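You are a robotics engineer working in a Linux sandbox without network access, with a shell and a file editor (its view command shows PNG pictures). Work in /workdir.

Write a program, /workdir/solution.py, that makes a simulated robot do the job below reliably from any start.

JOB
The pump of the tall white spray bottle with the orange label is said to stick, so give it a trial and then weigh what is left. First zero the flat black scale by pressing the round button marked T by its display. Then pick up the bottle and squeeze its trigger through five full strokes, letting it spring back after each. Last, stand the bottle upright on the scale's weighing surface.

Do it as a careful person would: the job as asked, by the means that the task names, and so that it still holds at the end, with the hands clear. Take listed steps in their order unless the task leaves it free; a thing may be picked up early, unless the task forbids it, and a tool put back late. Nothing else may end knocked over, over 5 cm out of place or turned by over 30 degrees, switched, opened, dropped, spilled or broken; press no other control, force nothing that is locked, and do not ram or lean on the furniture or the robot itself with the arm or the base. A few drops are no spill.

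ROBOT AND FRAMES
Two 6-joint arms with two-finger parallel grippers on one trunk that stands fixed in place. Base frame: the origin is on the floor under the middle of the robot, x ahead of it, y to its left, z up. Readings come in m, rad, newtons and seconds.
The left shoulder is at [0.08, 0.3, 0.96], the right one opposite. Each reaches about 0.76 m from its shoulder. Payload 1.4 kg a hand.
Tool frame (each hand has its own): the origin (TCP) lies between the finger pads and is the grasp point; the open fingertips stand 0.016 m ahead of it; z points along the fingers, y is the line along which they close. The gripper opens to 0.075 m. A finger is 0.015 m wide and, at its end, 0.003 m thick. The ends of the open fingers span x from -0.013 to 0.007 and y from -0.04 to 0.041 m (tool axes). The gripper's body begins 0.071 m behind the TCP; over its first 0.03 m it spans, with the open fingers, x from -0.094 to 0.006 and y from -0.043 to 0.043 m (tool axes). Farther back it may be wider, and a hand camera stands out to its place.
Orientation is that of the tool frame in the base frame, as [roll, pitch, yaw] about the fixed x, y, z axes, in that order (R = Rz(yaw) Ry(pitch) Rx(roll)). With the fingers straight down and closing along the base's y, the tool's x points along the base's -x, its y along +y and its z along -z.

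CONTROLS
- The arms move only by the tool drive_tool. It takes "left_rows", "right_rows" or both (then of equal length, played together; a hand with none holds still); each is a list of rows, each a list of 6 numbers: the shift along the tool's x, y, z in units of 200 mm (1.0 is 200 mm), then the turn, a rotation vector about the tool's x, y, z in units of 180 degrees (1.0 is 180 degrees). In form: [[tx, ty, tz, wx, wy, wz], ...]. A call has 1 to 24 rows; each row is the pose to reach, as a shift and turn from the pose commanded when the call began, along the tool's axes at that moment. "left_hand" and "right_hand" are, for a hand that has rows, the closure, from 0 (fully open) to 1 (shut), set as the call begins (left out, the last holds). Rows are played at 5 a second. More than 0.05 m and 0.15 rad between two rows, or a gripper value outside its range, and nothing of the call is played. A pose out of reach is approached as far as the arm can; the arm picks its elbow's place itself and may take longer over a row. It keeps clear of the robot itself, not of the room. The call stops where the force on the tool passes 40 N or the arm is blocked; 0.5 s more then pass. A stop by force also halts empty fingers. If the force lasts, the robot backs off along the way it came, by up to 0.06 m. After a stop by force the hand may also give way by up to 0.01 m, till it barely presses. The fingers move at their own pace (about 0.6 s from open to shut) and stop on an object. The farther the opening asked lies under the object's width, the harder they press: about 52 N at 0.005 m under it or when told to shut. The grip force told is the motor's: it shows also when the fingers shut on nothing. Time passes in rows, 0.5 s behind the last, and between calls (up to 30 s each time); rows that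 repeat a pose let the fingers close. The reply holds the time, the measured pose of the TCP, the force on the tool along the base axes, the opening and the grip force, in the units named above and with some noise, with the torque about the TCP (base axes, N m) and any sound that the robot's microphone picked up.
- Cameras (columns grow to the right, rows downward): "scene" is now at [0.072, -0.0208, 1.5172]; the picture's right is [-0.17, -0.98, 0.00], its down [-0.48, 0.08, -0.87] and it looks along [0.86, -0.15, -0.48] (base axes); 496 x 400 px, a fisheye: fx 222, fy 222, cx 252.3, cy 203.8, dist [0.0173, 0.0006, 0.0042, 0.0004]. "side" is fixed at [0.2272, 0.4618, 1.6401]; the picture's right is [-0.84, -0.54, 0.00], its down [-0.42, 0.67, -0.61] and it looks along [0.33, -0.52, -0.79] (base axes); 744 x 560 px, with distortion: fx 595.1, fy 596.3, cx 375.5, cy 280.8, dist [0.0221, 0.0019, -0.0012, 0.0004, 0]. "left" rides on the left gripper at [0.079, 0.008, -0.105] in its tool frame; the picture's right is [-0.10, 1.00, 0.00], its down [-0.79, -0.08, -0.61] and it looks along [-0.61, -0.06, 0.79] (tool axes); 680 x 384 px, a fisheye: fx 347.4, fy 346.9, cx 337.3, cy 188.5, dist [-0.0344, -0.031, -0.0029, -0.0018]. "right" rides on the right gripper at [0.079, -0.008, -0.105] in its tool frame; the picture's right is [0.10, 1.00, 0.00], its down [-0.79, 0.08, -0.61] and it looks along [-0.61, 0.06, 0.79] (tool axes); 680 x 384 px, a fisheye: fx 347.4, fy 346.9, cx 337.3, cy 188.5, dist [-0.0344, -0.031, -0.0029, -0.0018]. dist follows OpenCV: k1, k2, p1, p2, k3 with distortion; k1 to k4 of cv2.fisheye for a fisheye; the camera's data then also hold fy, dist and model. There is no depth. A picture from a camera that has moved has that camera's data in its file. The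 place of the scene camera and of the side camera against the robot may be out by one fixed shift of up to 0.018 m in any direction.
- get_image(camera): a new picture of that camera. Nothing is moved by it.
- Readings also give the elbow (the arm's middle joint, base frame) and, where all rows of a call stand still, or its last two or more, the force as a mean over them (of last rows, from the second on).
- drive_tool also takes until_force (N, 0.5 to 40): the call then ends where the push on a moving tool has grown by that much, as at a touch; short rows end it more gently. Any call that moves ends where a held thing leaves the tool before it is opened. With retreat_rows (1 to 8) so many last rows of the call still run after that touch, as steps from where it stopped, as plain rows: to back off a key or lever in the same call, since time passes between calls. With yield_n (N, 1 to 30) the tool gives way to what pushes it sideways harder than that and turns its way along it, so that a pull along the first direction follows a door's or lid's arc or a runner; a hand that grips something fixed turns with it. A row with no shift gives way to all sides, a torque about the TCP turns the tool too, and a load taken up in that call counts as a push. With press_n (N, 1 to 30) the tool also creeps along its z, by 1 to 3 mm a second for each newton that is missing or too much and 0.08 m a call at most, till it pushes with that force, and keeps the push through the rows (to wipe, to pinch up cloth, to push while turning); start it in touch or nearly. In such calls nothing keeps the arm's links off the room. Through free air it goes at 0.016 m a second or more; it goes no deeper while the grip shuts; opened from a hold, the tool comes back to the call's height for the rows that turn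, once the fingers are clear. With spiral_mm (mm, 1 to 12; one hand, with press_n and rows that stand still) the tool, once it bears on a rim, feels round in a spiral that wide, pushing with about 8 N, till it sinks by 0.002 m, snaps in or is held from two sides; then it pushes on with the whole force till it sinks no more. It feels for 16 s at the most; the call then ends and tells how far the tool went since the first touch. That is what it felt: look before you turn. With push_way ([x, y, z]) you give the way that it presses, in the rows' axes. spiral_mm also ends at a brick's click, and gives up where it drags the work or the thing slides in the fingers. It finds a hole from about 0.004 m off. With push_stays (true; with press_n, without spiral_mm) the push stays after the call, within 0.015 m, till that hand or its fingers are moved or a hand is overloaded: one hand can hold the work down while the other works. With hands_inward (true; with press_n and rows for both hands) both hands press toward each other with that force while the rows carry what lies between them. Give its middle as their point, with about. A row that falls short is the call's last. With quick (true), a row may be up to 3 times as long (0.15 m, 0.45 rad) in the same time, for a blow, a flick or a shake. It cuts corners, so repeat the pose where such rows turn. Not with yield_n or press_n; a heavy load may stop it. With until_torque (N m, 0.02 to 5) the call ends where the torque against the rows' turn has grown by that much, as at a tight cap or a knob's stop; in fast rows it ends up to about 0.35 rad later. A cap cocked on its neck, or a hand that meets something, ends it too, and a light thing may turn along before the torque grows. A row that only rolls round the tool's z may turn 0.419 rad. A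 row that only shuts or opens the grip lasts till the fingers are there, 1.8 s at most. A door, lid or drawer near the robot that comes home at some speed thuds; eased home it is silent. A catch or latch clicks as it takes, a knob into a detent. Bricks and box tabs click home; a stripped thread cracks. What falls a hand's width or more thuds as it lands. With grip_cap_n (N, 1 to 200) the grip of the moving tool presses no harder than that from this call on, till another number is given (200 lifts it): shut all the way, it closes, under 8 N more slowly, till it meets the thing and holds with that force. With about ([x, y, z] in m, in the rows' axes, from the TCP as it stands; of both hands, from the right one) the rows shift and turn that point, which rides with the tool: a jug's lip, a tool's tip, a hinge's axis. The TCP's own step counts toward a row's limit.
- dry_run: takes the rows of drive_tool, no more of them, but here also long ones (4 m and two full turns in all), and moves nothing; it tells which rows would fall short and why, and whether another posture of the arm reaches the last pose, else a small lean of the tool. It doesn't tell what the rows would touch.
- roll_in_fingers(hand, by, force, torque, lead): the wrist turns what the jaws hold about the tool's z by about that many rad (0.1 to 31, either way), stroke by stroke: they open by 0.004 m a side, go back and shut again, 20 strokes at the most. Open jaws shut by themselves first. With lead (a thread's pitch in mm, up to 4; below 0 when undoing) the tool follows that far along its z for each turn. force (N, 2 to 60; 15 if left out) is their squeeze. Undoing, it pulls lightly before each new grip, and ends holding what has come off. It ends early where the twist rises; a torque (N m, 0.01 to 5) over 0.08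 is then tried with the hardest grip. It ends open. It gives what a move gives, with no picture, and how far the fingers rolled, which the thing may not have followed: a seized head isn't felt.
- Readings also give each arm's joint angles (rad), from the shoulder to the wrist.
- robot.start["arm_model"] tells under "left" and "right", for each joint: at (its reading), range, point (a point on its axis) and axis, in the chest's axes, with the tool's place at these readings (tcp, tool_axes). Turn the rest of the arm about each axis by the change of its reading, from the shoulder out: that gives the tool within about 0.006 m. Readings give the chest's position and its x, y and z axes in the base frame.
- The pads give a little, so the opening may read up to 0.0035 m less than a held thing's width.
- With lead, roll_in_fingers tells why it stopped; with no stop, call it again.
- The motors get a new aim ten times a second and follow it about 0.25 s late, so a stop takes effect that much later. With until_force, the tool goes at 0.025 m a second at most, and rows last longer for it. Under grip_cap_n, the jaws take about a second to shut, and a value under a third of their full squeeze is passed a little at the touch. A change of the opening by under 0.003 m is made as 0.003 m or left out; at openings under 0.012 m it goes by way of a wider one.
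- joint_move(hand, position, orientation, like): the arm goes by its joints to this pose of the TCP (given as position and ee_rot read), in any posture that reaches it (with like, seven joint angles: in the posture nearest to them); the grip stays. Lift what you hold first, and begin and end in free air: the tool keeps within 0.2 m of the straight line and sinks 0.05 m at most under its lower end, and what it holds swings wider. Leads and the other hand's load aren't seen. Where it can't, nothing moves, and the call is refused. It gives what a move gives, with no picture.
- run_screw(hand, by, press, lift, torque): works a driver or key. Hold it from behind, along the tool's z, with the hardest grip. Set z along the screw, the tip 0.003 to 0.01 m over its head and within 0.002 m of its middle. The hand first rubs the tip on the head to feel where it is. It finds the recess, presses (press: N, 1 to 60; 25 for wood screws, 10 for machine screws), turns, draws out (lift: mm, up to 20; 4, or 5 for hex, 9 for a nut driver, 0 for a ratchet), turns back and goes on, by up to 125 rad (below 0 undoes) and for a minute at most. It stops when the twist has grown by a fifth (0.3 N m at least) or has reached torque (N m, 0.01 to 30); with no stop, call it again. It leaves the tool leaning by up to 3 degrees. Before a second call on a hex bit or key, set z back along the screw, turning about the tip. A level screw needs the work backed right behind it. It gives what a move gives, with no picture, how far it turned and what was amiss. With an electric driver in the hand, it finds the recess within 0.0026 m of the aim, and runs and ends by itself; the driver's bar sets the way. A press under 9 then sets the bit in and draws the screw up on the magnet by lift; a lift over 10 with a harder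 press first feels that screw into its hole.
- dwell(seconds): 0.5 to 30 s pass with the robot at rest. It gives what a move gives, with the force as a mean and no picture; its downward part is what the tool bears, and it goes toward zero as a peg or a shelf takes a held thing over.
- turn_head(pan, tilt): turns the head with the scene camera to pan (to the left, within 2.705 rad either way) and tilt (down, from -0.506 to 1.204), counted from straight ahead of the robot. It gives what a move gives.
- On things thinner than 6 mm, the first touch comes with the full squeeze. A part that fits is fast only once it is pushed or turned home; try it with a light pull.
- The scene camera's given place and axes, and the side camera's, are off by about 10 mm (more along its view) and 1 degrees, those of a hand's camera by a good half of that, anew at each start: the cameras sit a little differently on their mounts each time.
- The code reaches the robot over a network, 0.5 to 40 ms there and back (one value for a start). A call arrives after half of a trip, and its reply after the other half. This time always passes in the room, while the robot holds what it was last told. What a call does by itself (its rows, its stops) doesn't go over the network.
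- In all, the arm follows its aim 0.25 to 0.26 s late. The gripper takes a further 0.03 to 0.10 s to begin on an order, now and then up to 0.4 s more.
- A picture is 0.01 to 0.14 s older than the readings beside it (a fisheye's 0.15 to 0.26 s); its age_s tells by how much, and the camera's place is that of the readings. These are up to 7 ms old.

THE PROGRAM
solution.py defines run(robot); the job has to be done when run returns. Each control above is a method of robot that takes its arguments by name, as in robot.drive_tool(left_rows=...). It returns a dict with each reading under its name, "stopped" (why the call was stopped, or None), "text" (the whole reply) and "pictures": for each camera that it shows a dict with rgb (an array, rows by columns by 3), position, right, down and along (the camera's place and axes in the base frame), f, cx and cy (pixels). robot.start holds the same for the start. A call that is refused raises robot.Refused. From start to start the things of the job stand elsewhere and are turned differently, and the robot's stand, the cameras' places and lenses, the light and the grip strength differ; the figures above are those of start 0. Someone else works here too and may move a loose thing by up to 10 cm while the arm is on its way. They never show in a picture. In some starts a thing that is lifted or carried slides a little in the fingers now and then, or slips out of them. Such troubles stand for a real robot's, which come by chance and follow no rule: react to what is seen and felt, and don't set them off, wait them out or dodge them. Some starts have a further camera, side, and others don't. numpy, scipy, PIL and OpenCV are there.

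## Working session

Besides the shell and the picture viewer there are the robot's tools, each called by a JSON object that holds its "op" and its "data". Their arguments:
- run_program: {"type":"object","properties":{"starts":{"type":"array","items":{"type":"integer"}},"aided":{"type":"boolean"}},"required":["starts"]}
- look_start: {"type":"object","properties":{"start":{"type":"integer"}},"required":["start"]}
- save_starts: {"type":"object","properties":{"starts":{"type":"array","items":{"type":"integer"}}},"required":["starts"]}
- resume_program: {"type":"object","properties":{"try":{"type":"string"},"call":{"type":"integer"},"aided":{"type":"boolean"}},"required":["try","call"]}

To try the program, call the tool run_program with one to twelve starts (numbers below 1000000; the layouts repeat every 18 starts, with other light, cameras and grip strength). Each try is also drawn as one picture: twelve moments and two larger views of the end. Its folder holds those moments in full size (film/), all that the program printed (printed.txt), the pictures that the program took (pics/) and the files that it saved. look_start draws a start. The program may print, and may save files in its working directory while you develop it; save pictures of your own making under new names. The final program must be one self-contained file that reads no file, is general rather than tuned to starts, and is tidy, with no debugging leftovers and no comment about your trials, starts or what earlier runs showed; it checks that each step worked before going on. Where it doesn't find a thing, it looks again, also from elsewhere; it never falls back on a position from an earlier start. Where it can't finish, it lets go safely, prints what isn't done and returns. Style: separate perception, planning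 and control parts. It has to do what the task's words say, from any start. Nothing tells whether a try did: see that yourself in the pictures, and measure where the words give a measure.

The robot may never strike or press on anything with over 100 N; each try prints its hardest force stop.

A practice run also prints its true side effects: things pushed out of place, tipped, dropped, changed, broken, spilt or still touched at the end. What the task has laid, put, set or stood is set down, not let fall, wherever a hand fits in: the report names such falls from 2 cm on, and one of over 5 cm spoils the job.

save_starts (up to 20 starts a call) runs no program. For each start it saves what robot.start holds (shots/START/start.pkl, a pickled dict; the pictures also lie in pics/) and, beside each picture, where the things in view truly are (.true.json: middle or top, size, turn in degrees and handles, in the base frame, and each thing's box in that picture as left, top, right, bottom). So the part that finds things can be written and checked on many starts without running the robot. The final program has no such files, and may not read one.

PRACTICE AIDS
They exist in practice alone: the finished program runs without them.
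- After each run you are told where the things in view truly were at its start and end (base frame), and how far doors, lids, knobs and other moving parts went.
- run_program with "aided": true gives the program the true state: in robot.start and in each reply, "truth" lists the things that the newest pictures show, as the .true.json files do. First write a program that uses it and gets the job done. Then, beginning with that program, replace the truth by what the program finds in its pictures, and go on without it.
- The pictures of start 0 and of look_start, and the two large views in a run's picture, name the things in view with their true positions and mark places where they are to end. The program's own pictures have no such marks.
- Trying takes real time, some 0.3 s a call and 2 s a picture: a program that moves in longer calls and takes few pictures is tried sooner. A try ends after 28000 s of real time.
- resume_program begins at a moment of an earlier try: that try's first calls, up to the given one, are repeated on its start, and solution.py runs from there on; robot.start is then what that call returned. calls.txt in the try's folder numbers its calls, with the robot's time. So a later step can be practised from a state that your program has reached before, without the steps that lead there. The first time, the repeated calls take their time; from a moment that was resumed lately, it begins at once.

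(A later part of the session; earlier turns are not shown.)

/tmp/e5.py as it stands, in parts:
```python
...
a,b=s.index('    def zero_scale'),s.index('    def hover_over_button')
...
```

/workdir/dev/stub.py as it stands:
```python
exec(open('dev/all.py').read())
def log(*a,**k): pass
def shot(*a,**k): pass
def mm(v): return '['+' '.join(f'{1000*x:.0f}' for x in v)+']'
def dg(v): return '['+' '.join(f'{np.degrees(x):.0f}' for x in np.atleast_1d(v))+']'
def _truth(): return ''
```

{"op": "run_program", "data": {"starts": [667,669,671,672,673,675,676,678,681,683]}}

```text
start 667: the program ran to its end; ended at 276 s after 163 calls; force stops 0; side effects: none; picture: runs/041_start667/film.png
truly, at the start (base frame, m): parts scale tare button middle [0.579, 0.045, 0.879], slid to -0.0 (shut 0.0, open 0.002); spray bottle middle [0.634, -0.199, 0.995], turned -106.0 degrees; spray bottle trigger middle [0.644, -0.163, 1.085], turned to -0.0 degrees (shut 0.0, open 20.0); parts scale pan top [0.683, 0.1, 0.878], turned -90.0 degrees; big nut middle [0.6, 0.48, 0.864], turned -50.0 degrees; long bolt middle [0.641, 0.531, 0.865], turned 20.0 degrees; parts scale middle [0.665, 0.1, 0.869], turned -90.0 degrees; big nut middle [0.692, 0.505, 0.864], turned -70.0 degrees; big nut middle [0.71, 0.485, 0.864], turned -90.0 degrees; long bolt middle [0.697, 0.568, 0.865], turned -138.0 degrees; wire brush middle [0.806, 0.27, 0.88], turned -88.0 degrees; long bolt middle [0.748, 0.518, 0.865], turned -98.0 degrees; left workbench drawer middle [0.779, 0.369, 0.735], slid to 0.0 (shut 0.0, open 0.544); right workbench drawer middle [0.779, -0.369, 0.735], slid to 0.0 (shut 0.0, open 0.544); vice jaw middle [0.535, 0.7, 0.93], slid to 0.0 (shut 0.0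, open 0.08); cross screwdriver middle [0.825, -0.38, 0.875], turned 98.0 degrees
truly, at the end (base frame, m): parts scale tare button middle [0.579, 0.045, 0.879], slid to -0.0 (shut 0.0, open 0.002); spray bottle middle [0.693, 0.103, 1.013], turned 160.0 degrees; spray bottle trigger middle [0.728, 0.09, 1.103], turned to -0.0 degrees (shut 0.0, open 20.0); parts scale pan top [0.683, 0.1, 0.878], turned -90.0 degrees; big nut middle [0.6, 0.48, 0.864], turned -50.0 degrees; long bolt middle [0.641, 0.531, 0.865], turned 20.0 degrees; parts scale middle [0.665, 0.1, 0.869], turned -90.0 degrees; vice screw bar middle [0.46, 0.7, 0.906], turned to 0.0 degrees (shut 0.0, open 200.0)
truly, parts that move: parts scale tare button slides from 0 (shut) to 2 (open) mm: -0 at the start, -0 to 2 on the way, -0 at the end; spray bottle trigger turns from 0 (shut) to 20 (open) degrees: -0 at the start, -0 to 20 on the way, -0 at the end; left workbench drawer slides from 0 (shut) to 544 (open) mm: 0 at the start, 0 to 0 on the way, 0 at the end; right workbench drawer slides from 0 (shut) to 544 (open) mm: 0 at the start, 0 to 0 on the way, 0 at the end; vice jaw slides from 0 (shut) to 80 (open) mm: 0 at the start, 0 to 0 on the way, 0 at the end; vice screw bar turns from 0 (shut) to 200 (open) degrees: 0 at the start, 0 to 0 on the way, 0 at the end; started screw turns from 0 (shut) to 1656 (open) degrees: 0 at the start, 0 to 0 on the way, 0 at the end; started nail slides from 0 (shut) to 24 (open) mm: 0 at the start, 0 to 0 on the way, 0 at the end
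Done.

start 669: the program ran to its end; ended at 252 s after 148 calls; force stops 0; side effects: none; picture: runs/041_start669/film.png
truly, at the start (base frame, m): parts scale tare button middle [0.579, 0.095, 0.879], slid to -0.0 (shut 0.0, open 0.002); spray bottle middle [0.614, -0.205, 0.995], turned 176.0 degrees; spray bottle trigger middle [0.651, -0.208, 1.085], turned to -0.0 degrees (shut 0.0, open 20.0); parts scale pan top [0.683, 0.15, 0.878], turned -90.0 degrees; parts scale middle [0.665, 0.15, 0.869], turned -90.0 degrees; big nut middle [0.6, 0.53, 0.864], turned -50.0 degrees; long bolt middle [0.641, 0.581, 0.865], turned 20.0 degrees; big nut middle [0.692, 0.555, 0.864], turned -70.0 degrees; big nut middle [0.71, 0.535, 0.864], turned -90.0 degrees; wire brush middle [0.806, 0.32, 0.88], turned -88.0 degrees; right workbench drawer middle [0.779, -0.319, 0.735], slid to 0.0 (shut 0.0, open 0.544); left workbench drawer middle [0.779, 0.419, 0.735], slid to 0.0 (shut 0.0, open 0.544); cross screwdriver middle [0.825, -0.33, 0.875], turned 98.0 degrees; long bolt middle [0.697, 0.618, 0.865], turned -138.0 degrees; long bolt middle [0.748, 0.568, 0.865], turned -98.0 degrees
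truly, at the end (base frame, m): parts scale tare button middle [0.579, 0.095, 0.879], slid to -0.0 (shut 0.0, open 0.002); spray bottle middle [0.688, 0.151, 1.013], turned 171.0 degrees; spray bottle trigger middle [0.724, 0.145, 1.103], turned to -0.0 degrees (shut 0.0, open 20.0); parts scale pan top [0.683, 0.15, 0.878], turned -90.0 degrees; big nut middle [0.6, 0.53, 0.864], turned -50.0 degrees; parts scale middle [0.665, 0.15, 0.869], turned -90.0 degrees
truly, parts that move: parts scale tare button slides from 0 (shut) to 2 (open) mm: -0 at the start, -0 to 2 on the way, -0 at the end; spray bottle trigger turns from 0 (shut) to 20 (open) degrees: -0 at the start, -0 to 20 on the way, -0 at the end; right workbench drawer slides from 0 (shut) to 544 (open) mm: 0 at the start, 0 to 0 on the way, 0 at the end; left workbench drawer slides from 0 (shut) to 544 (open) mm: 0 at the start, 0 to 0 on the way, 0 at the end; bracket bolt turns from 0 (shut) to 200 (open) degrees: 0 at the start, 0 to 0 on the way, 0 at the end; started screw turns from 0 (shut) to 1656 (open) degrees: 0 at the start, 0 to 0 on the way, 0 at the end; started nail slides from 0 (shut) to 24 (open) mm: 0 at the start, 0 to 0 on the way, 0 at the end; ultrasonic bath timer knob turns from 0 (shut) to 270 (open) degrees: 0 at the start, 0 to 0 on the way, 0 at the end
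Setback: the right arm was stopped: stopped in row 4 (right hand): the held thing left the tool; the commanded pose is now the measured one
Done.

start 671: the program ran to its end; ended at 260 s after 157 calls; force stops 0; side effects: none; picture: runs/041_start671/film.png
truly, at the start (base frame, m): parts scale tare button middle [0.529, 0.095, 0.879], slid to -0.0 (shut 0.0, open 0.002); spray bottle middle [0.642, -0.155, 0.995], turned -162.0 degrees; spray bottle trigger middle [0.677, -0.144, 1.085], turned to -0.0 degrees (shut 0.0, open 20.0); parts scale pan top [0.633, 0.15, 0.878], turned -90.0 degrees; parts scale middle [0.615, 0.15, 0.869], turned -90.0 degrees; big nut middle [0.55, 0.53, 0.864], turned -50.0 degrees; long bolt middle [0.591, 0.581, 0.865], turned 20.0 degrees; big nut middle [0.66, 0.535, 0.864], turned -90.0 degrees; big nut middle [0.642, 0.555, 0.864], turned -70.0 degrees; wire brush middle [0.756, 0.32, 0.88], turned -88.0 degrees; right workbench drawer middle [0.729, -0.319, 0.735], slid to 0.0 (shut 0.0, open 0.544); left workbench drawer middle [0.729, 0.419, 0.735], slid to 0.0 (shut 0.0, open 0.544); cross screwdriver middle [0.775, -0.33, 0.875], turned 98.0 degrees; long bolt middle [0.698, 0.568, 0.865], turned -98.0 degrees; long bolt middle [0.647, 0.618, 0.865], turned -138.0 degrees; hammer middle [0.798, -0.04, 0.876], turned -93.0 degrees
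truly, at the end (base frame, m): parts scale tare button middle [0.529, 0.095, 0.879], slid to -0.0 (shut 0.0, open 0.002); spray bottle middle [0.638, 0.155, 1.013], turned 162.0 degrees; spray bottle trigger middle [0.673, 0.143, 1.103], turned to -0.0 degrees (shut 0.0, open 20.0); parts scale pan top [0.633, 0.15, 0.878], turned -90.0 degrees; parts scale middle [0.615, 0.15, 0.869], turned -90.0 degrees; big nut middle [0.55, 0.53, 0.864], turned -50.0 degrees; long bolt middle [0.591, 0.581, 0.865], turned 20.0 degrees; big nut middle [0.642, 0.555, 0.864], turned -70.0 degrees; big nut middle [0.66, 0.535, 0.864], turned -90.0 degrees
truly, parts that move: parts scale tare button slides from 0 (shut) to 2 (open) mm: -0 at the start, -0 to 2 on the way, -0 at the end; spray bottle trigger turns from 0 (shut) to 20 (open) degrees: -0 at the start, -0 to 20 on the way, -0 at the end; right workbench drawer slides from 0 (shut) to 544 (open) mm: 0 at the start, 0 to 0 on the way, 0 at the end; left workbench drawer slides from 0 (shut) to 544 (open) mm: 0 at the start, 0 to 0 on the way, 0 at the end; bracket bolt turns from 0 (shut) to 200 (open) degrees: 0 at the start, 0 to 0 on the way, 0 at the end; started nail slides from 0 (shut) to 24 (open) mm: 0 at the start, 0 to 0 on the way, 0 at the end; started screw turns from 0 (shut) to 1656 (open) degrees: 0 at the start, 0 to 0 on the way, 0 at the end; ultrasonic bath timer knob turns from 0 (shut) to 270 (open) degrees: 0 at the start, 0 to 0 on the way, 0 at the end
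Done.

start 672: the program ran to its end; ended at 328 s after 192 calls; force stops 0; side effects: none; picture: runs/041_start672/film.png
truly, at the start (base frame, m): parts scale tare button middle [0.529, -0.005, 0.879], slid to -0.0 (shut 0.0, open 0.002); spray bottle middle [0.643, -0.188, 0.995], turned 151.0 degrees; spray bottle trigger middle [0.675, -0.206, 1.085], turned to -0.0 degrees (shut 0.0, open 20.0); parts scale pan top [0.633, 0.05, 0.878], turned -90.0 degrees; long bolt middle [0.591, 0.481, 0.865], turned 20.0 degrees; big nut middle [0.642, 0.455, 0.864], turned -70.0 degrees; big nut middle [0.66, 0.435, 0.864], turned -90.0 degrees; parts scale middle [0.615, 0.05, 0.869], turned -90.0 degrees; long bolt middle [0.647, 0.518, 0.865], turned -138.0 degrees; long bolt middle [0.698, 0.468, 0.865], turned -98.0 degrees; left workbench drawer middle [0.729, 0.319, 0.735], slid to 0.0 (shut 0.0, open 0.544); wire brush middle [0.756, 0.22, 0.88], turned -88.0 degrees; right workbench drawer middle [0.729, -0.419, 0.735], slid to 0.0 (shut 0.0, open 0.544); long bolt middle [0.732, 0.498, 0.865], turned -76.0 degrees; hammer middle [0.798, -0.14, 0.876], turned -93.0 degrees; cross screwdriver middle [0.775, -0.43, 0.875], turned 98.0 degrees
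truly, at the end (base frame, m): parts scale tare button middle [0.529, -0.005, 0.879], slid to -0.0 (shut 0.0, open 0.002); spray bottle middle [0.635, 0.052, 1.013], turned 151.0 degrees; spray bottle trigger middle [0.667, 0.035, 1.103], turned to -0.0 degrees (shut 0.0, open 20.0); parts scale pan top [0.633, 0.05, 0.878], turned -90.0 degrees; big nut middle [0.55, 0.43, 0.864], turned -50.0 degrees; long bolt middle [0.591, 0.481, 0.865], turned 20.0 degrees; big nut middle [0.642, 0.455, 0.864], turned -70.0 degrees; big nut middle [0.66, 0.435, 0.864], turned -90.0 degrees; parts scale middle [0.615, 0.05, 0.869], turned -90.0 degrees; long bolt middle [0.647, 0.518, 0.865], turned -138.0 degrees; long bolt middle [0.698, 0.468, 0.865], turned -98.0 degrees
truly, parts that move: parts scale tare button slides from 0 (shut) to 2 (open) mm: -0 at the start, -0 to 2 on the way, -0 at the end; spray bottle trigger turns from 0 (shut) to 20 (open) degrees: -0 at the start, -0 to 20 on the way, -0 at the end; left workbench drawer slides from 0 (shut) to 544 (open) mm: 0 at the start, 0 to 0 on the way, 0 at the end; right workbench drawer slides from 0 (shut) to 544 (open) mm: 0 at the start, 0 to 0 on the way, 0 at the end; vice screw bar turns from 0 (shut) to 200 (open) degrees: 0 at the start, 0 to 0 on the way, 0 at the end; vice jaw slides from 0 (shut) to 80 (open) mm: 0 at the start, 0 to 0 on the way, 0 at the end; started nail slides from 0 (shut) to 24 (open) mm: 0 at the start, 0 to 0 on the way, 0 at the end; started screw turns from 0 (shut) to 1656 (open) degrees: 0 at the start, 0 to 0 on the way, 0 at the end
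Setback: the left arm was stopped: stopped in row 5 (left hand): the held thing left the tool; the commanded pose is now the measured one
Done.

start 673: the program ran to its end; ended at 285 s after 166 calls; force stops 0; side effects: none; picture: runs/041_start673/film.png
truly, at the start (base frame, m): parts scale tare button middle [0.579, -0.005, 0.879], slid to -0.0 (shut 0.0, open 0.002); spray bottle middle [0.643, -0.144, 0.995], turned 175.0 degrees; spray bottle trigger middle [0.68, -0.148, 1.085], turned to -0.0 degrees (shut 0.0, open 20.0); parts scale pan top [0.683, 0.05, 0.878], turned -90.0 degrees; big nut middle [0.6, 0.43, 0.864], turned -50.0 degrees; long bolt middle [0.641, 0.481, 0.865], turned 20.0 degrees; big nut middle [0.692, 0.455, 0.864], turned -70.0 degrees; big nut middle [0.71, 0.435, 0.864], turned -90.0 degrees; vice screw bar middle [0.46, 0.65, 0.906], turned to 0.0 degrees (shut 0.0, open 200.0); parts scale middle [0.665, 0.05, 0.869], turned -90.0 degrees; long bolt middle [0.697, 0.518, 0.865], turned -138.0 degrees; vice jaw middle [0.535, 0.65, 0.93], slid to 0.0 (shut 0.0, open 0.08); long bolt middle [0.748, 0.468, 0.865], turned -98.0 degrees; left workbench drawer middle [0.779, 0.319, 0.735], slid to 0.0 (shut 0.0, open 0.544); right workbench drawer middle [0.779, -0.419, 0.735], slid to 0.0 (shut 0.0, open 0.544); wire brush middle [0.806, 0.22, 0.88], turned -88.0 degrees
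truly, at the end (base frame, m): parts scale tare button middle [0.579, -0.005, 0.879], slid to -0.0 (shut 0.0, open 0.002); spray bottle middle [0.692, 0.055, 1.013], turned 160.0 degrees; spray bottle trigger middle [0.726, 0.042, 1.103], turned to -0.0 degrees (shut 0.0, open 20.0); parts scale pan top [0.683, 0.05, 0.878], turned -90.0 degrees; big nut middle [0.6, 0.43, 0.864], turned -50.0 degrees; vice screw bar middle [0.46, 0.65, 0.906], turned to 0.0 degrees (shut 0.0, open 200.0); long bolt middle [0.641, 0.481, 0.865], turned 20.0 degrees; vice jaw middle [0.535, 0.65, 0.93], slid to 0.0 (shut 0.0, open 0.08); big nut middle [0.692, 0.455, 0.864], turned -70.0 degrees
truly, parts that move: parts scale tare button slides from 0 (shut) to 2 (open) mm: -0 at the start, -0 to 2 on the way, -0 at the end; spray bottle trigger turns from 0 (shut) to 20 (open) degrees: -0 at the start, -0 to 20 on the way, -0 at the end; vice screw bar turns from 0 (shut) to 200 (open) degrees: 0 at the start, 0 to 0 on the way, 0 at the end; vice jaw slides from 0 (shut) to 80 (open) mm: 0 at the start, 0 to 0 on the way, 0 at the end; left workbench drawer slides from 0 (shut) to 544 (open) mm: 0 at the start, 0 to 0 on the way, 0 at the end; right workbench drawer slides from 0 (shut) to 544 (open) mm: 0 at the start, 0 to 0 on the way, 0 at the end; bracket bolt turns from 0 (shut) to 200 (open) degrees: 0 at the start, 0 to 0 on the way, 0 at the end; started nail slides from 0 (shut) to 24 (open) mm: 0 at the start, 0 to 0 on the way, 0 at the end
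Done.

start 675: the program ran to its end; ended at 265 s after 143 calls; force stops 0; side effects: none; picture: runs/041_start675/film.png
truly, at the start (base frame, m): parts scale tare button middle [0.579, 0.095, 0.879], slid to -0.0 (shut 0.0, open 0.002); spray bottle middle [0.591, -0.103, 0.995], turned -137.0 degrees; spray bottle trigger middle [0.618, -0.078, 1.085], turned to -0.0 degrees (shut 0.0, open 20.0); parts scale pan top [0.683, 0.15, 0.878], turned -90.0 degrees; parts scale middle [0.665, 0.15, 0.869], turned -90.0 degrees; big nut middle [0.6, 0.53, 0.864], turned -50.0 degrees; long bolt middle [0.641, 0.581, 0.865], turned 20.0 degrees; big nut middle [0.692, 0.555, 0.864], turned -70.0 degrees; big nut middle [0.71, 0.535, 0.864], turned -90.0 degrees; wire brush middle [0.806, 0.32, 0.88], turned -88.0 degrees; right workbench drawer middle [0.779, -0.319, 0.735], slid to 0.0 (shut 0.0, open 0.544); left workbench drawer middle [0.779, 0.419, 0.735], slid to 0.0 (shut 0.0, open 0.544); cross screwdriver middle [0.825, -0.33, 0.875], turned 98.0 degrees; long bolt middle [0.697, 0.618, 0.865], turned -138.0 degrees; long bolt middle [0.748, 0.568, 0.865], turned -98.0 degrees
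truly, at the end (base frame, m): parts scale tare button middle [0.579, 0.095, 0.879], slid to -0.0 (shut 0.0, open 0.002); spray bottle middle [0.687, 0.151, 1.013], turned 163.0 degrees; spray bottle trigger middle [0.722, 0.14, 1.103], turned to -0.0 degrees (shut 0.0, open 20.0); parts scale pan top [0.683, 0.15, 0.878], turned -90.0 degrees; big nut middle [0.6, 0.53, 0.864], turned -50.0 degrees; parts scale middle [0.665, 0.15, 0.869], turned -90.0 degrees; long bolt middle [0.641, 0.581, 0.865], turned 20.0 degrees
truly, parts that move: parts scale tare button slides from 0 (shut) to 2 (open) mm: -0 at the start, -0 to 2 on the way, -0 at the end; spray bottle trigger turns from 0 (shut) to 20 (open) degrees: -0 at the start, -0 to 20 on the way, -0 at the end; right workbench drawer slides from 0 (shut) to 544 (open) mm: 0 at the start, 0 to 0 on the way, 0 at the end; left workbench drawer slides from 0 (shut) to 544 (open) mm: 0 at the start, 0 to 0 on the way, 0 at the end; bracket bolt turns from 0 (shut) to 200 (open) degrees: 0 at the start, 0 to 0 on the way, 0 at the end; started nail slides from 0 (shut) to 24 (open) mm: 0 at the start, 0 to 0 on the way, 0 at the end; started screw turns from 0 (shut) to 1656 (open) degrees: 0 at the start, 0 to 0 on the way, 0 at the end; ultrasonic bath power button slides from 0 (shut) to 2 (open) mm: -0 at the start, -0 to -0 on the way, -0 at the end
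Done.

start 676: the program ran to its end; ended at 438 s after 212 calls; force stops 0; side effects: none; picture: runs/041_start676/film.png
truly, at the start (base frame, m): parts scale tare button middle [0.579, -0.005, 0.879], slid to -0.0 (shut 0.0, open 0.002); spray bottle middle [0.644, -0.172, 0.995], turned -151.0 degrees; spray bottle trigger middle [0.676, -0.154, 1.085], turned to -0.0 degrees (shut 0.0, open 20.0); parts scale pan top [0.683, 0.05, 0.878], turned -90.0 degrees; long bolt middle [0.641, 0.481, 0.865], turned 20.0 degrees; big nut middle [0.71, 0.435, 0.864], turned -90.0 degrees; parts scale middle [0.665, 0.05, 0.869], turned -90.0 degrees; long bolt middle [0.697, 0.518, 0.865], turned -138.0 degrees; vice jaw middle [0.535, 0.65, 0.93], slid to 0.0 (shut 0.0, open 0.08); long bolt middle [0.748, 0.468, 0.865], turned -98.0 degrees; left workbench drawer middle [0.779, 0.319, 0.735], slid to 0.0 (shut 0.0, open 0.544); wire brush middle [0.806, 0.22, 0.88], turned -88.0 degrees; right workbench drawer middle [0.779, -0.419, 0.735], slid to 0.0 (shut 0.0, open 0.544); long bolt middle [0.782, 0.498, 0.865], turned -76.0 degrees; hammer middle [0.848, -0.14, 0.876], turned -93.0 degrees
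truly, at the end (base frame, m): parts scale tare button middle [0.579, -0.005, 0.879], slid to -0.0 (shut 0.0, open 0.002); spray bottle middle [0.69, 0.049, 1.013], turned 160.0 degrees; spray bottle trigger middle [0.724, 0.036, 1.103], turned to -0.0 degrees (shut 0.0, open 20.0); parts scale pan top [0.683, 0.05, 0.878], turned -90.0 degrees; big nut middle [0.6, 0.43, 0.864], turned -50.0 degrees; long bolt middle [0.641, 0.481, 0.865], turned 20.0 degrees; big nut middle [0.692, 0.455, 0.864], turned -70.0 degrees; big nut middle [0.71, 0.435, 0.864], turned -90.0 degrees
truly, parts that move: parts scale tare button slides from 0 (shut) to 2 (open) mm: -0 at the start, -0 to 2 on the way, -0 at the end; spray bottle trigger turns from 0 (shut) to 20 (open) degrees: -0 at the start, -0 to 20 on the way, -0 at the end; vice jaw slides from 0 (shut) to 80 (open) mm: 0 at the start, 0 to 0 on the way, 0 at the end; left workbench drawer slides from 0 (shut) to 544 (open) mm: 0 at the start, 0 to 0 on the way, 0 at the end; right workbench drawer slides from 0 (shut) to 544 (open) mm: 0 at the start, 0 to 0 on the way, 0 at the end; vice screw bar turns from 0 (shut) to 200 (open) degrees: 0 at the start, 0 to 0 on the way, 0 at the end; bracket bolt turns from 0 (shut) to 200 (open) degrees: 0 at the start, 0 to 0 on the way, 0 at the end; started nail slides from 0 (shut) to 24 (open) mm: 0 at the start, 0 to 0 on the way, 0 at the end
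Done.

start 678: the program ran to its end; ended at 355 s after 197 calls; force stops 0; side effects: none; picture: runs/041_start678/film.png
truly, at the start (base frame, m): parts scale tare button middle [0.629, 0.045, 0.879], slid to -0.0 (shut 0.0, open 0.002); spray bottle middle [0.697, -0.187, 0.995], turned 169.0 degrees; spray bottle trigger middle [0.733, -0.195, 1.085], turned to -0.0 degrees (shut 0.0, open 20.0); parts scale pan top [0.733, 0.1, 0.878], turned -90.0 degrees; big nut middle [0.65, 0.48, 0.864], turned -50.0 degrees; long bolt middle [0.691, 0.531, 0.865], turned 20.0 degrees; parts scale middle [0.715, 0.1, 0.869], turned -90.0 degrees; big nut middle [0.742, 0.505, 0.864], turned -70.0 degrees; big nut middle [0.76, 0.485, 0.864], turned -90.0 degrees; vice screw bar middle [0.51, 0.7, 0.906], turned to 0.0 degrees (shut 0.0, open 200.0); vice jaw middle [0.585, 0.7, 0.93], slid to 0.0 (shut 0.0, open 0.08); long bolt middle [0.747, 0.568, 0.865], turned -138.0 degrees
truly, at the end (base frame, m): parts scale tare button middle [0.629, 0.045, 0.879], slid to -0.0 (shut 0.0, open 0.002); spray bottle middle [0.741, 0.099, 1.013], turned 160.0 degrees; spray bottle trigger middle [0.776, 0.087, 1.103], turned to -0.0 degrees (shut 0.0, open 20.0); parts scale pan top [0.733, 0.1, 0.878], turned -90.0 degrees; big nut middle [0.65, 0.48, 0.864], turned -50.0 degrees
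truly, parts that move: parts scale tare button slides from 0 (shut) to 2 (open) mm: -0 at the start, -0 to 2 on the way, -0 at the end; spray bottle trigger turns from 0 (shut) to 20 (open) degrees: -0 at the start, -0 to 20 on the way, -0 at the end; vice screw bar turns from 0 (shut) to 200 (open) degrees: 0 at the start, 0 to 0 on the way, 0 at the end; vice jaw slides from 0 (shut) to 80 (open) mm: 0 at the start, 0 to 0 on the way, 0 at the end; bracket bolt turns from 0 (shut) to 200 (open) degrees: 0 at the start, 0 to 0 on the way, 0 at the end; started nail slides from 0 (shut) to 24 (open) mm: 0 at the start, 0 to 0 on the way, 0 at the end; started screw turns from 0 (shut) to 1656 (open) degrees: 0 at the start, 0 to 0 on the way, 0 at the end; left workbench drawer slides from 0 (shut) to 544 (open) mm: 0 at the start, 0 to 0 on the way, 0 at the end
Setback: the right arm was stopped: stopped in row 7 (right hand): the held thing left the tool; the commanded pose is now the measured one
Setback: the left arm was stopped: stopped in row 5 (left hand): the held thing left the tool; the commanded pose is now the measured one
Done.

start 681: the program ran to its end; ended at 246 s after 144 calls; force stops 0; side effects: none; picture: runs/041_start681/film.png
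truly, at the start (base frame, m): parts scale tare button middle [0.579, -0.005, 0.879], slid to -0.0 (shut 0.0, open 0.002); spray bottle middle [0.59, -0.225, 0.995], turned -152.0 degrees; spray bottle trigger middle [0.622, -0.207, 1.085], turned to -0.0 degrees (shut 0.0, open 20.0); parts scale pan top [0.683, 0.05, 0.878], turned -90.0 degrees; big nut middle [0.6, 0.43, 0.864], turned -50.0 degrees; long bolt middle [0.641, 0.481, 0.865], turned 20.0 degrees; big nut middle [0.692, 0.455, 0.864], turned -70.0 degrees; big nut middle [0.71, 0.435, 0.864], turned -90.0 degrees; vice screw bar middle [0.46, 0.65, 0.906], turned to 0.0 degrees (shut 0.0, open 200.0); parts scale middle [0.665, 0.05, 0.869], turned -90.0 degrees; long bolt middle [0.697, 0.518, 0.865], turned -138.0 degrees; vice jaw middle [0.535, 0.65, 0.93], slid to 0.0 (shut 0.0, open 0.08); long bolt middle [0.748, 0.468, 0.865], turned -98.0 degrees; left workbench drawer middle [0.779, 0.319, 0.735], slid to 0.0 (shut 0.0, open 0.544); wire brush middle [0.806, 0.22, 0.88], turned -88.0 degrees; right workbench drawer middle [0.779, -0.419, 0.735], slid to 0.0 (shut 0.0, open 0.544)
truly, at the end (base frame, m): parts scale tare button middle [0.579, -0.005, 0.879], slid to -0.0 (shut 0.0, open 0.002); spray bottle middle [0.686, 0.057, 1.013], turned 153.0 degrees; spray bottle trigger middle [0.719, 0.04, 1.103], turned to -0.0 degrees (shut 0.0, open 20.0); parts scale pan top [0.683, 0.05, 0.878], turned -90.0 degrees; big nut middle [0.6, 0.43, 0.864], turned -50.0 degrees; long bolt middle [0.641, 0.481, 0.865], turned 20.0 degrees; vice jaw middle [0.535, 0.65, 0.93], slid to 0.0 (shut 0.0, open 0.08); big nut middle [0.692, 0.455, 0.864], turned -70.0 degrees; big nut middle [0.71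, 0.435, 0.864], turned -90.0 degrees
truly, parts that move: parts scale tare button slides from 0 (shut) to 2 (open) mm: -0 at the start, -0 to 2 on the way, -0 at the end; spray bottle trigger turns from 0 (shut) to 20 (open) degrees: -0 at the start, -0 to 20 on the way, -0 at the end; vice screw bar turns from 0 (shut) to 200 (open) degrees: 0 at the start, 0 to 0 on the way, 0 at the end; vice jaw slides from 0 (shut) to 80 (open) mm: 0 at the start, 0 to 0 on the way, 0 at the end; left workbench drawer slides from 0 (shut) to 544 (open) mm: 0 at the start, 0 to 0 on the way, 0 at the end; right workbench drawer slides from 0 (shut) to 544 (open) mm: 0 at the start, 0 to 0 on the way, 0 at the end; bracket bolt turns from 0 (shut) to 200 (open) degrees: 0 at the start, 0 to 0 on the way, 0 at the end; started screw turns from 0 (shut) to 1656 (open) degrees: 0 at the start, 0 to 0 on the way, 0 at the end
Done.

start 683: the program ran to its end; ended at 322 s after 190 calls; force stops 0; side effects: none; picture: runs/041_start683/film.png
truly, at the start (base frame, m): parts scale tare button middle [0.629, 0.045, 0.879], slid to -0.0 (shut 0.0, open 0.002); spray bottle middle [0.725, -0.04, 0.995], turned -175.0 degrees; spray bottle trigger middle [0.762, -0.037, 1.085], turned to -0.0 degrees (shut 0.0, open 20.0); parts scale pan top [0.733, 0.1, 0.878], turned -90.0 degrees; big nut middle [0.65, 0.48, 0.864], turned -50.0 degrees; long bolt middle [0.691, 0.531, 0.865], turned 20.0 degrees; parts scale middle [0.715, 0.1, 0.869], turned -90.0 degrees; big nut middle [0.742, 0.505, 0.864], turned -70.0 degrees; big nut middle [0.76, 0.485, 0.864], turned -90.0 degrees; long bolt middle [0.747, 0.568, 0.865], turned -138.0 degrees; vice jaw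 middle [0.585, 0.7, 0.93], slid to 0.0 (shut 0.0, open 0.08)
truly, at the end (base frame, m): parts scale tare button middle [0.629, 0.045, 0.879], slid to -0.0 (shut 0.0, open 0.002); spray bottle middle [0.741, 0.101, 1.013], turned 161.0 degrees; spray bottle trigger middle [0.775, 0.089, 1.103], turned to -0.0 degrees (shut 0.0, open 20.0); parts scale pan top [0.733, 0.1, 0.878], turned -90.0 degrees; big nut middle [0.65, 0.48, 0.864], turned -50.0 degrees
truly, parts that move: parts scale tare button slides from 0 (shut) to 2 (open) mm: -0 at the start, -0 to 2 on the way, -0 at the end; spray bottle trigger turns from 0 (shut) to 20 (open) degrees: -0 at the start, -0 to 20 on the way, -0 at the end; vice jaw slides from 0 (shut) to 80 (open) mm: 0 at the start, 0 to 0 on the way, 0 at the end; bracket bolt turns from 0 (shut) to 200 (open) degrees: 0 at the start, 0 to 0 on the way, 0 at the end; left workbench drawer slides from 0 (shut) to 544 (open) mm: 0 at the start, 0 to 0 on the way, 0 at the end; started screw turns from 0 (shut) to 1656 (open) degrees: 0 at the start, 0 to 0 on the way, 0 at the end; started nail slides from 0 (shut) to 24 (open) mm: 0 at the start, 0 to 0 on the way, 0 at the end; ultrasonic bath power button slides from 0 (shut) to 2 (open) mm: -0 at the start, -0 to -0 on the way, -0 at the end
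Setback: the right arm was stopped: stopped in row 10 (right hand): the held thing left the tool; the commanded pose is now the measured one
Done.
```

```bash
cd /workdir; cat dev/t32.py; rm -f v/a.png; python3 dev/t32.py '04[01]*' 2>&1 | tail -22
```

```text
# rectified displays of runs: last picture before the press, and the last hand picture
exec(open('dev/stub.py').read())
import sys,glob,json,os
def pic(f):
    d=json.load(open(f[:-4]+'.json')); d['rgb']=cv2.imread(f)[...,::-1]; return d
def rect(view,T,rgb):
    ys,xs=np.meshgrid(np.linspace(0.036,-0.068,208),np.linspace(-0.070,-0.103,66))
    px=view.project(apply(T,np.stack([xs,ys,np.full_like(xs,0.001)],-1))).astype(np.float32)
    return cv2.remap(rgb,px,None,cv2.INTER_CUBIC)
tiles=[]
for d in sorted(sum([glob.glob('runs/'+a) for a in sys.argv[1:]],[])):
    n=int(d.split('start')[1]); c=things(n%18)['parts scale']['centre']; g=upright([c[0],c[1],0.878],0)
    fs=[f for f in sorted(glob.glob(d+'/pics/*.png')) if 'left' in f or 'right' in f]
    p=pic(fs[-1]); v=View(p); fit=best_fit(v,SCALE,g,0.05)
    t=rect(v,fit.pose,np.ascontiguousarray(p['rgb']))[...,::-1].copy()
    t=np.vstack([np.zeros((14,208,3),np.uint8),t]); cv2.putText(t,f'{d[5:]} {fit.match:.2f}',(2,11),0,0.4,(0,255,255),1); tiles.append(t)
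while len(tiles)%6: tiles.append(np.zeros_like(tiles[0]))
cv2.imwrite('v/a.png',np.vstack([np.hstack(tiles[i:i+6]) for i in range(0,len(tiles),6)]))
```

View /workdir/v/a.png

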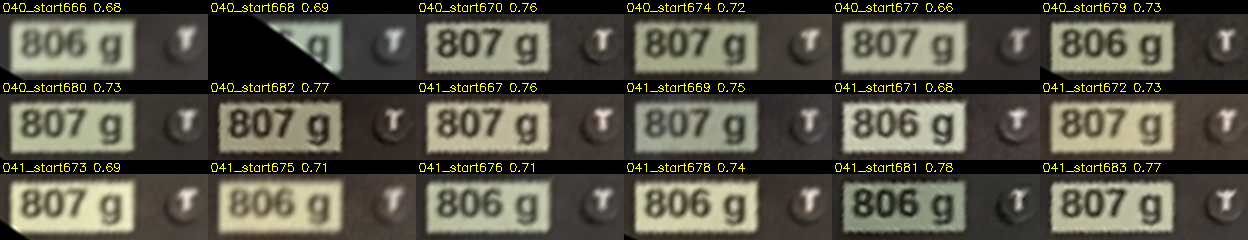

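```bash
cd /workdir; for d in runs/04[01]_*; do echo -n "${d:14}:$(grep -c dwell $d/calls.txt) "; done; echo; ls runs/040_start668/pics | grep png | tail -6; rm -f v/a.png; python3 - <<'E'
import cv2,glob,numpy as np
d='runs/040_start668/pics/'
fs=sorted(glob.glob(d+'*.png'))
h=[f for f in fs if 'left' in f or 'right' in f][-3:]
ims=[cv2.imread(f)[::-1,::-1] for f in h[-2:]]
cv2.imwrite('v/a.png',np.hstack(ims)); print(h)
E
```

```text
666:5 668:5 670:5 674:5 677:5 679:5 680:5 682:5 667:5 669:5 671:5 672:5 673:5 675:5 676:5 678:5 681:5 683:5 
196_right.png
198_left.png
200_right.png
209_scene.png
211_left.png
213_left.png
['runs/040_start668/pics/200_right.png', 'runs/040_start668/pics/211_left.png', 'runs/040_start668/pics/213_left.png']
```

View /workdir/v/a.png

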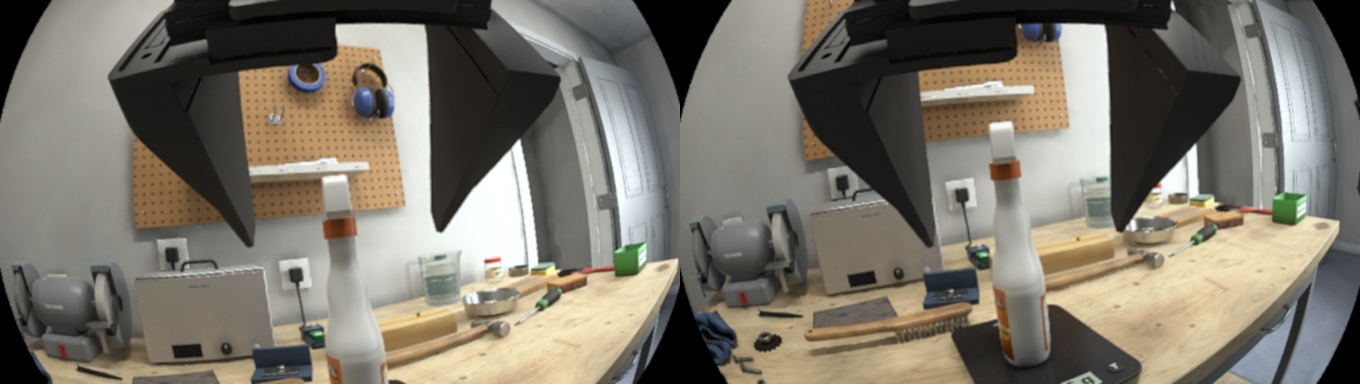

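View /workdir/runs/041_start678/film.png

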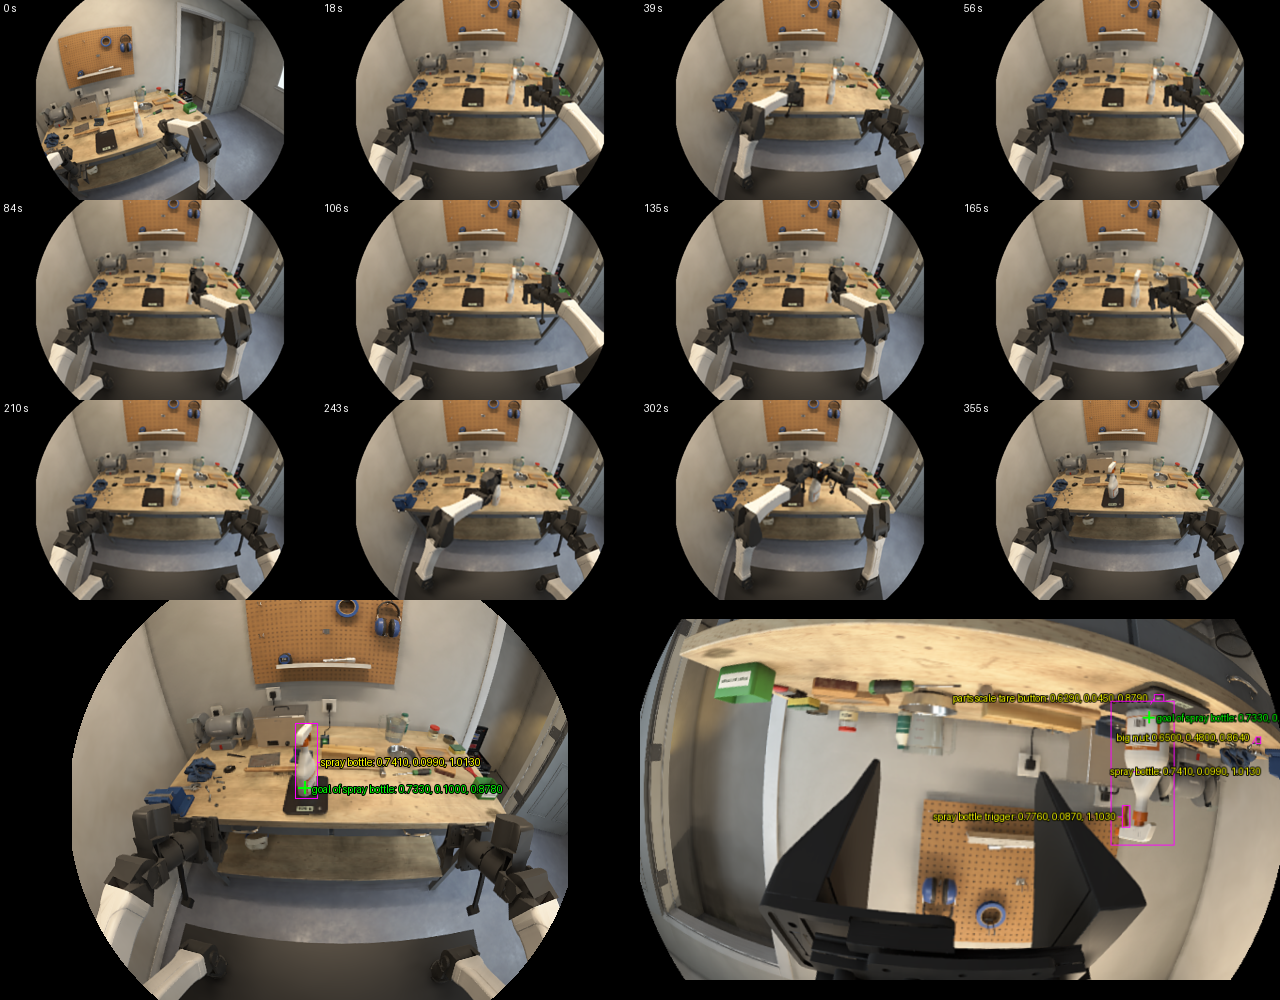

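```bash
cd /workdir; md5sum solution.py dev/final_v3.py; python3 -m py_compile solution.py && echo compiles; grep -nE "^(import|from) " solution.py; grep -ciE "DBG|truth|pickle|open\(" solution.py; grep -n "print(" solution.py; wc -l solution.py
```

```text
16bf6f9064f5f4d94babb612e54ba263  solution.py
16bf6f9064f5f4d94babb612e54ba263  dev/final_v3.py
compiles
8:from itertools import product
10:import cv2
11:import numpy as np
12:from scipy.spatial.transform import Rotation
0
1494:            print(f"Setback: {setback}")
1501:    print("Not done: " + ", ".join(job.undone()) if job.undone() else "Done.")
1501 solution.py
```

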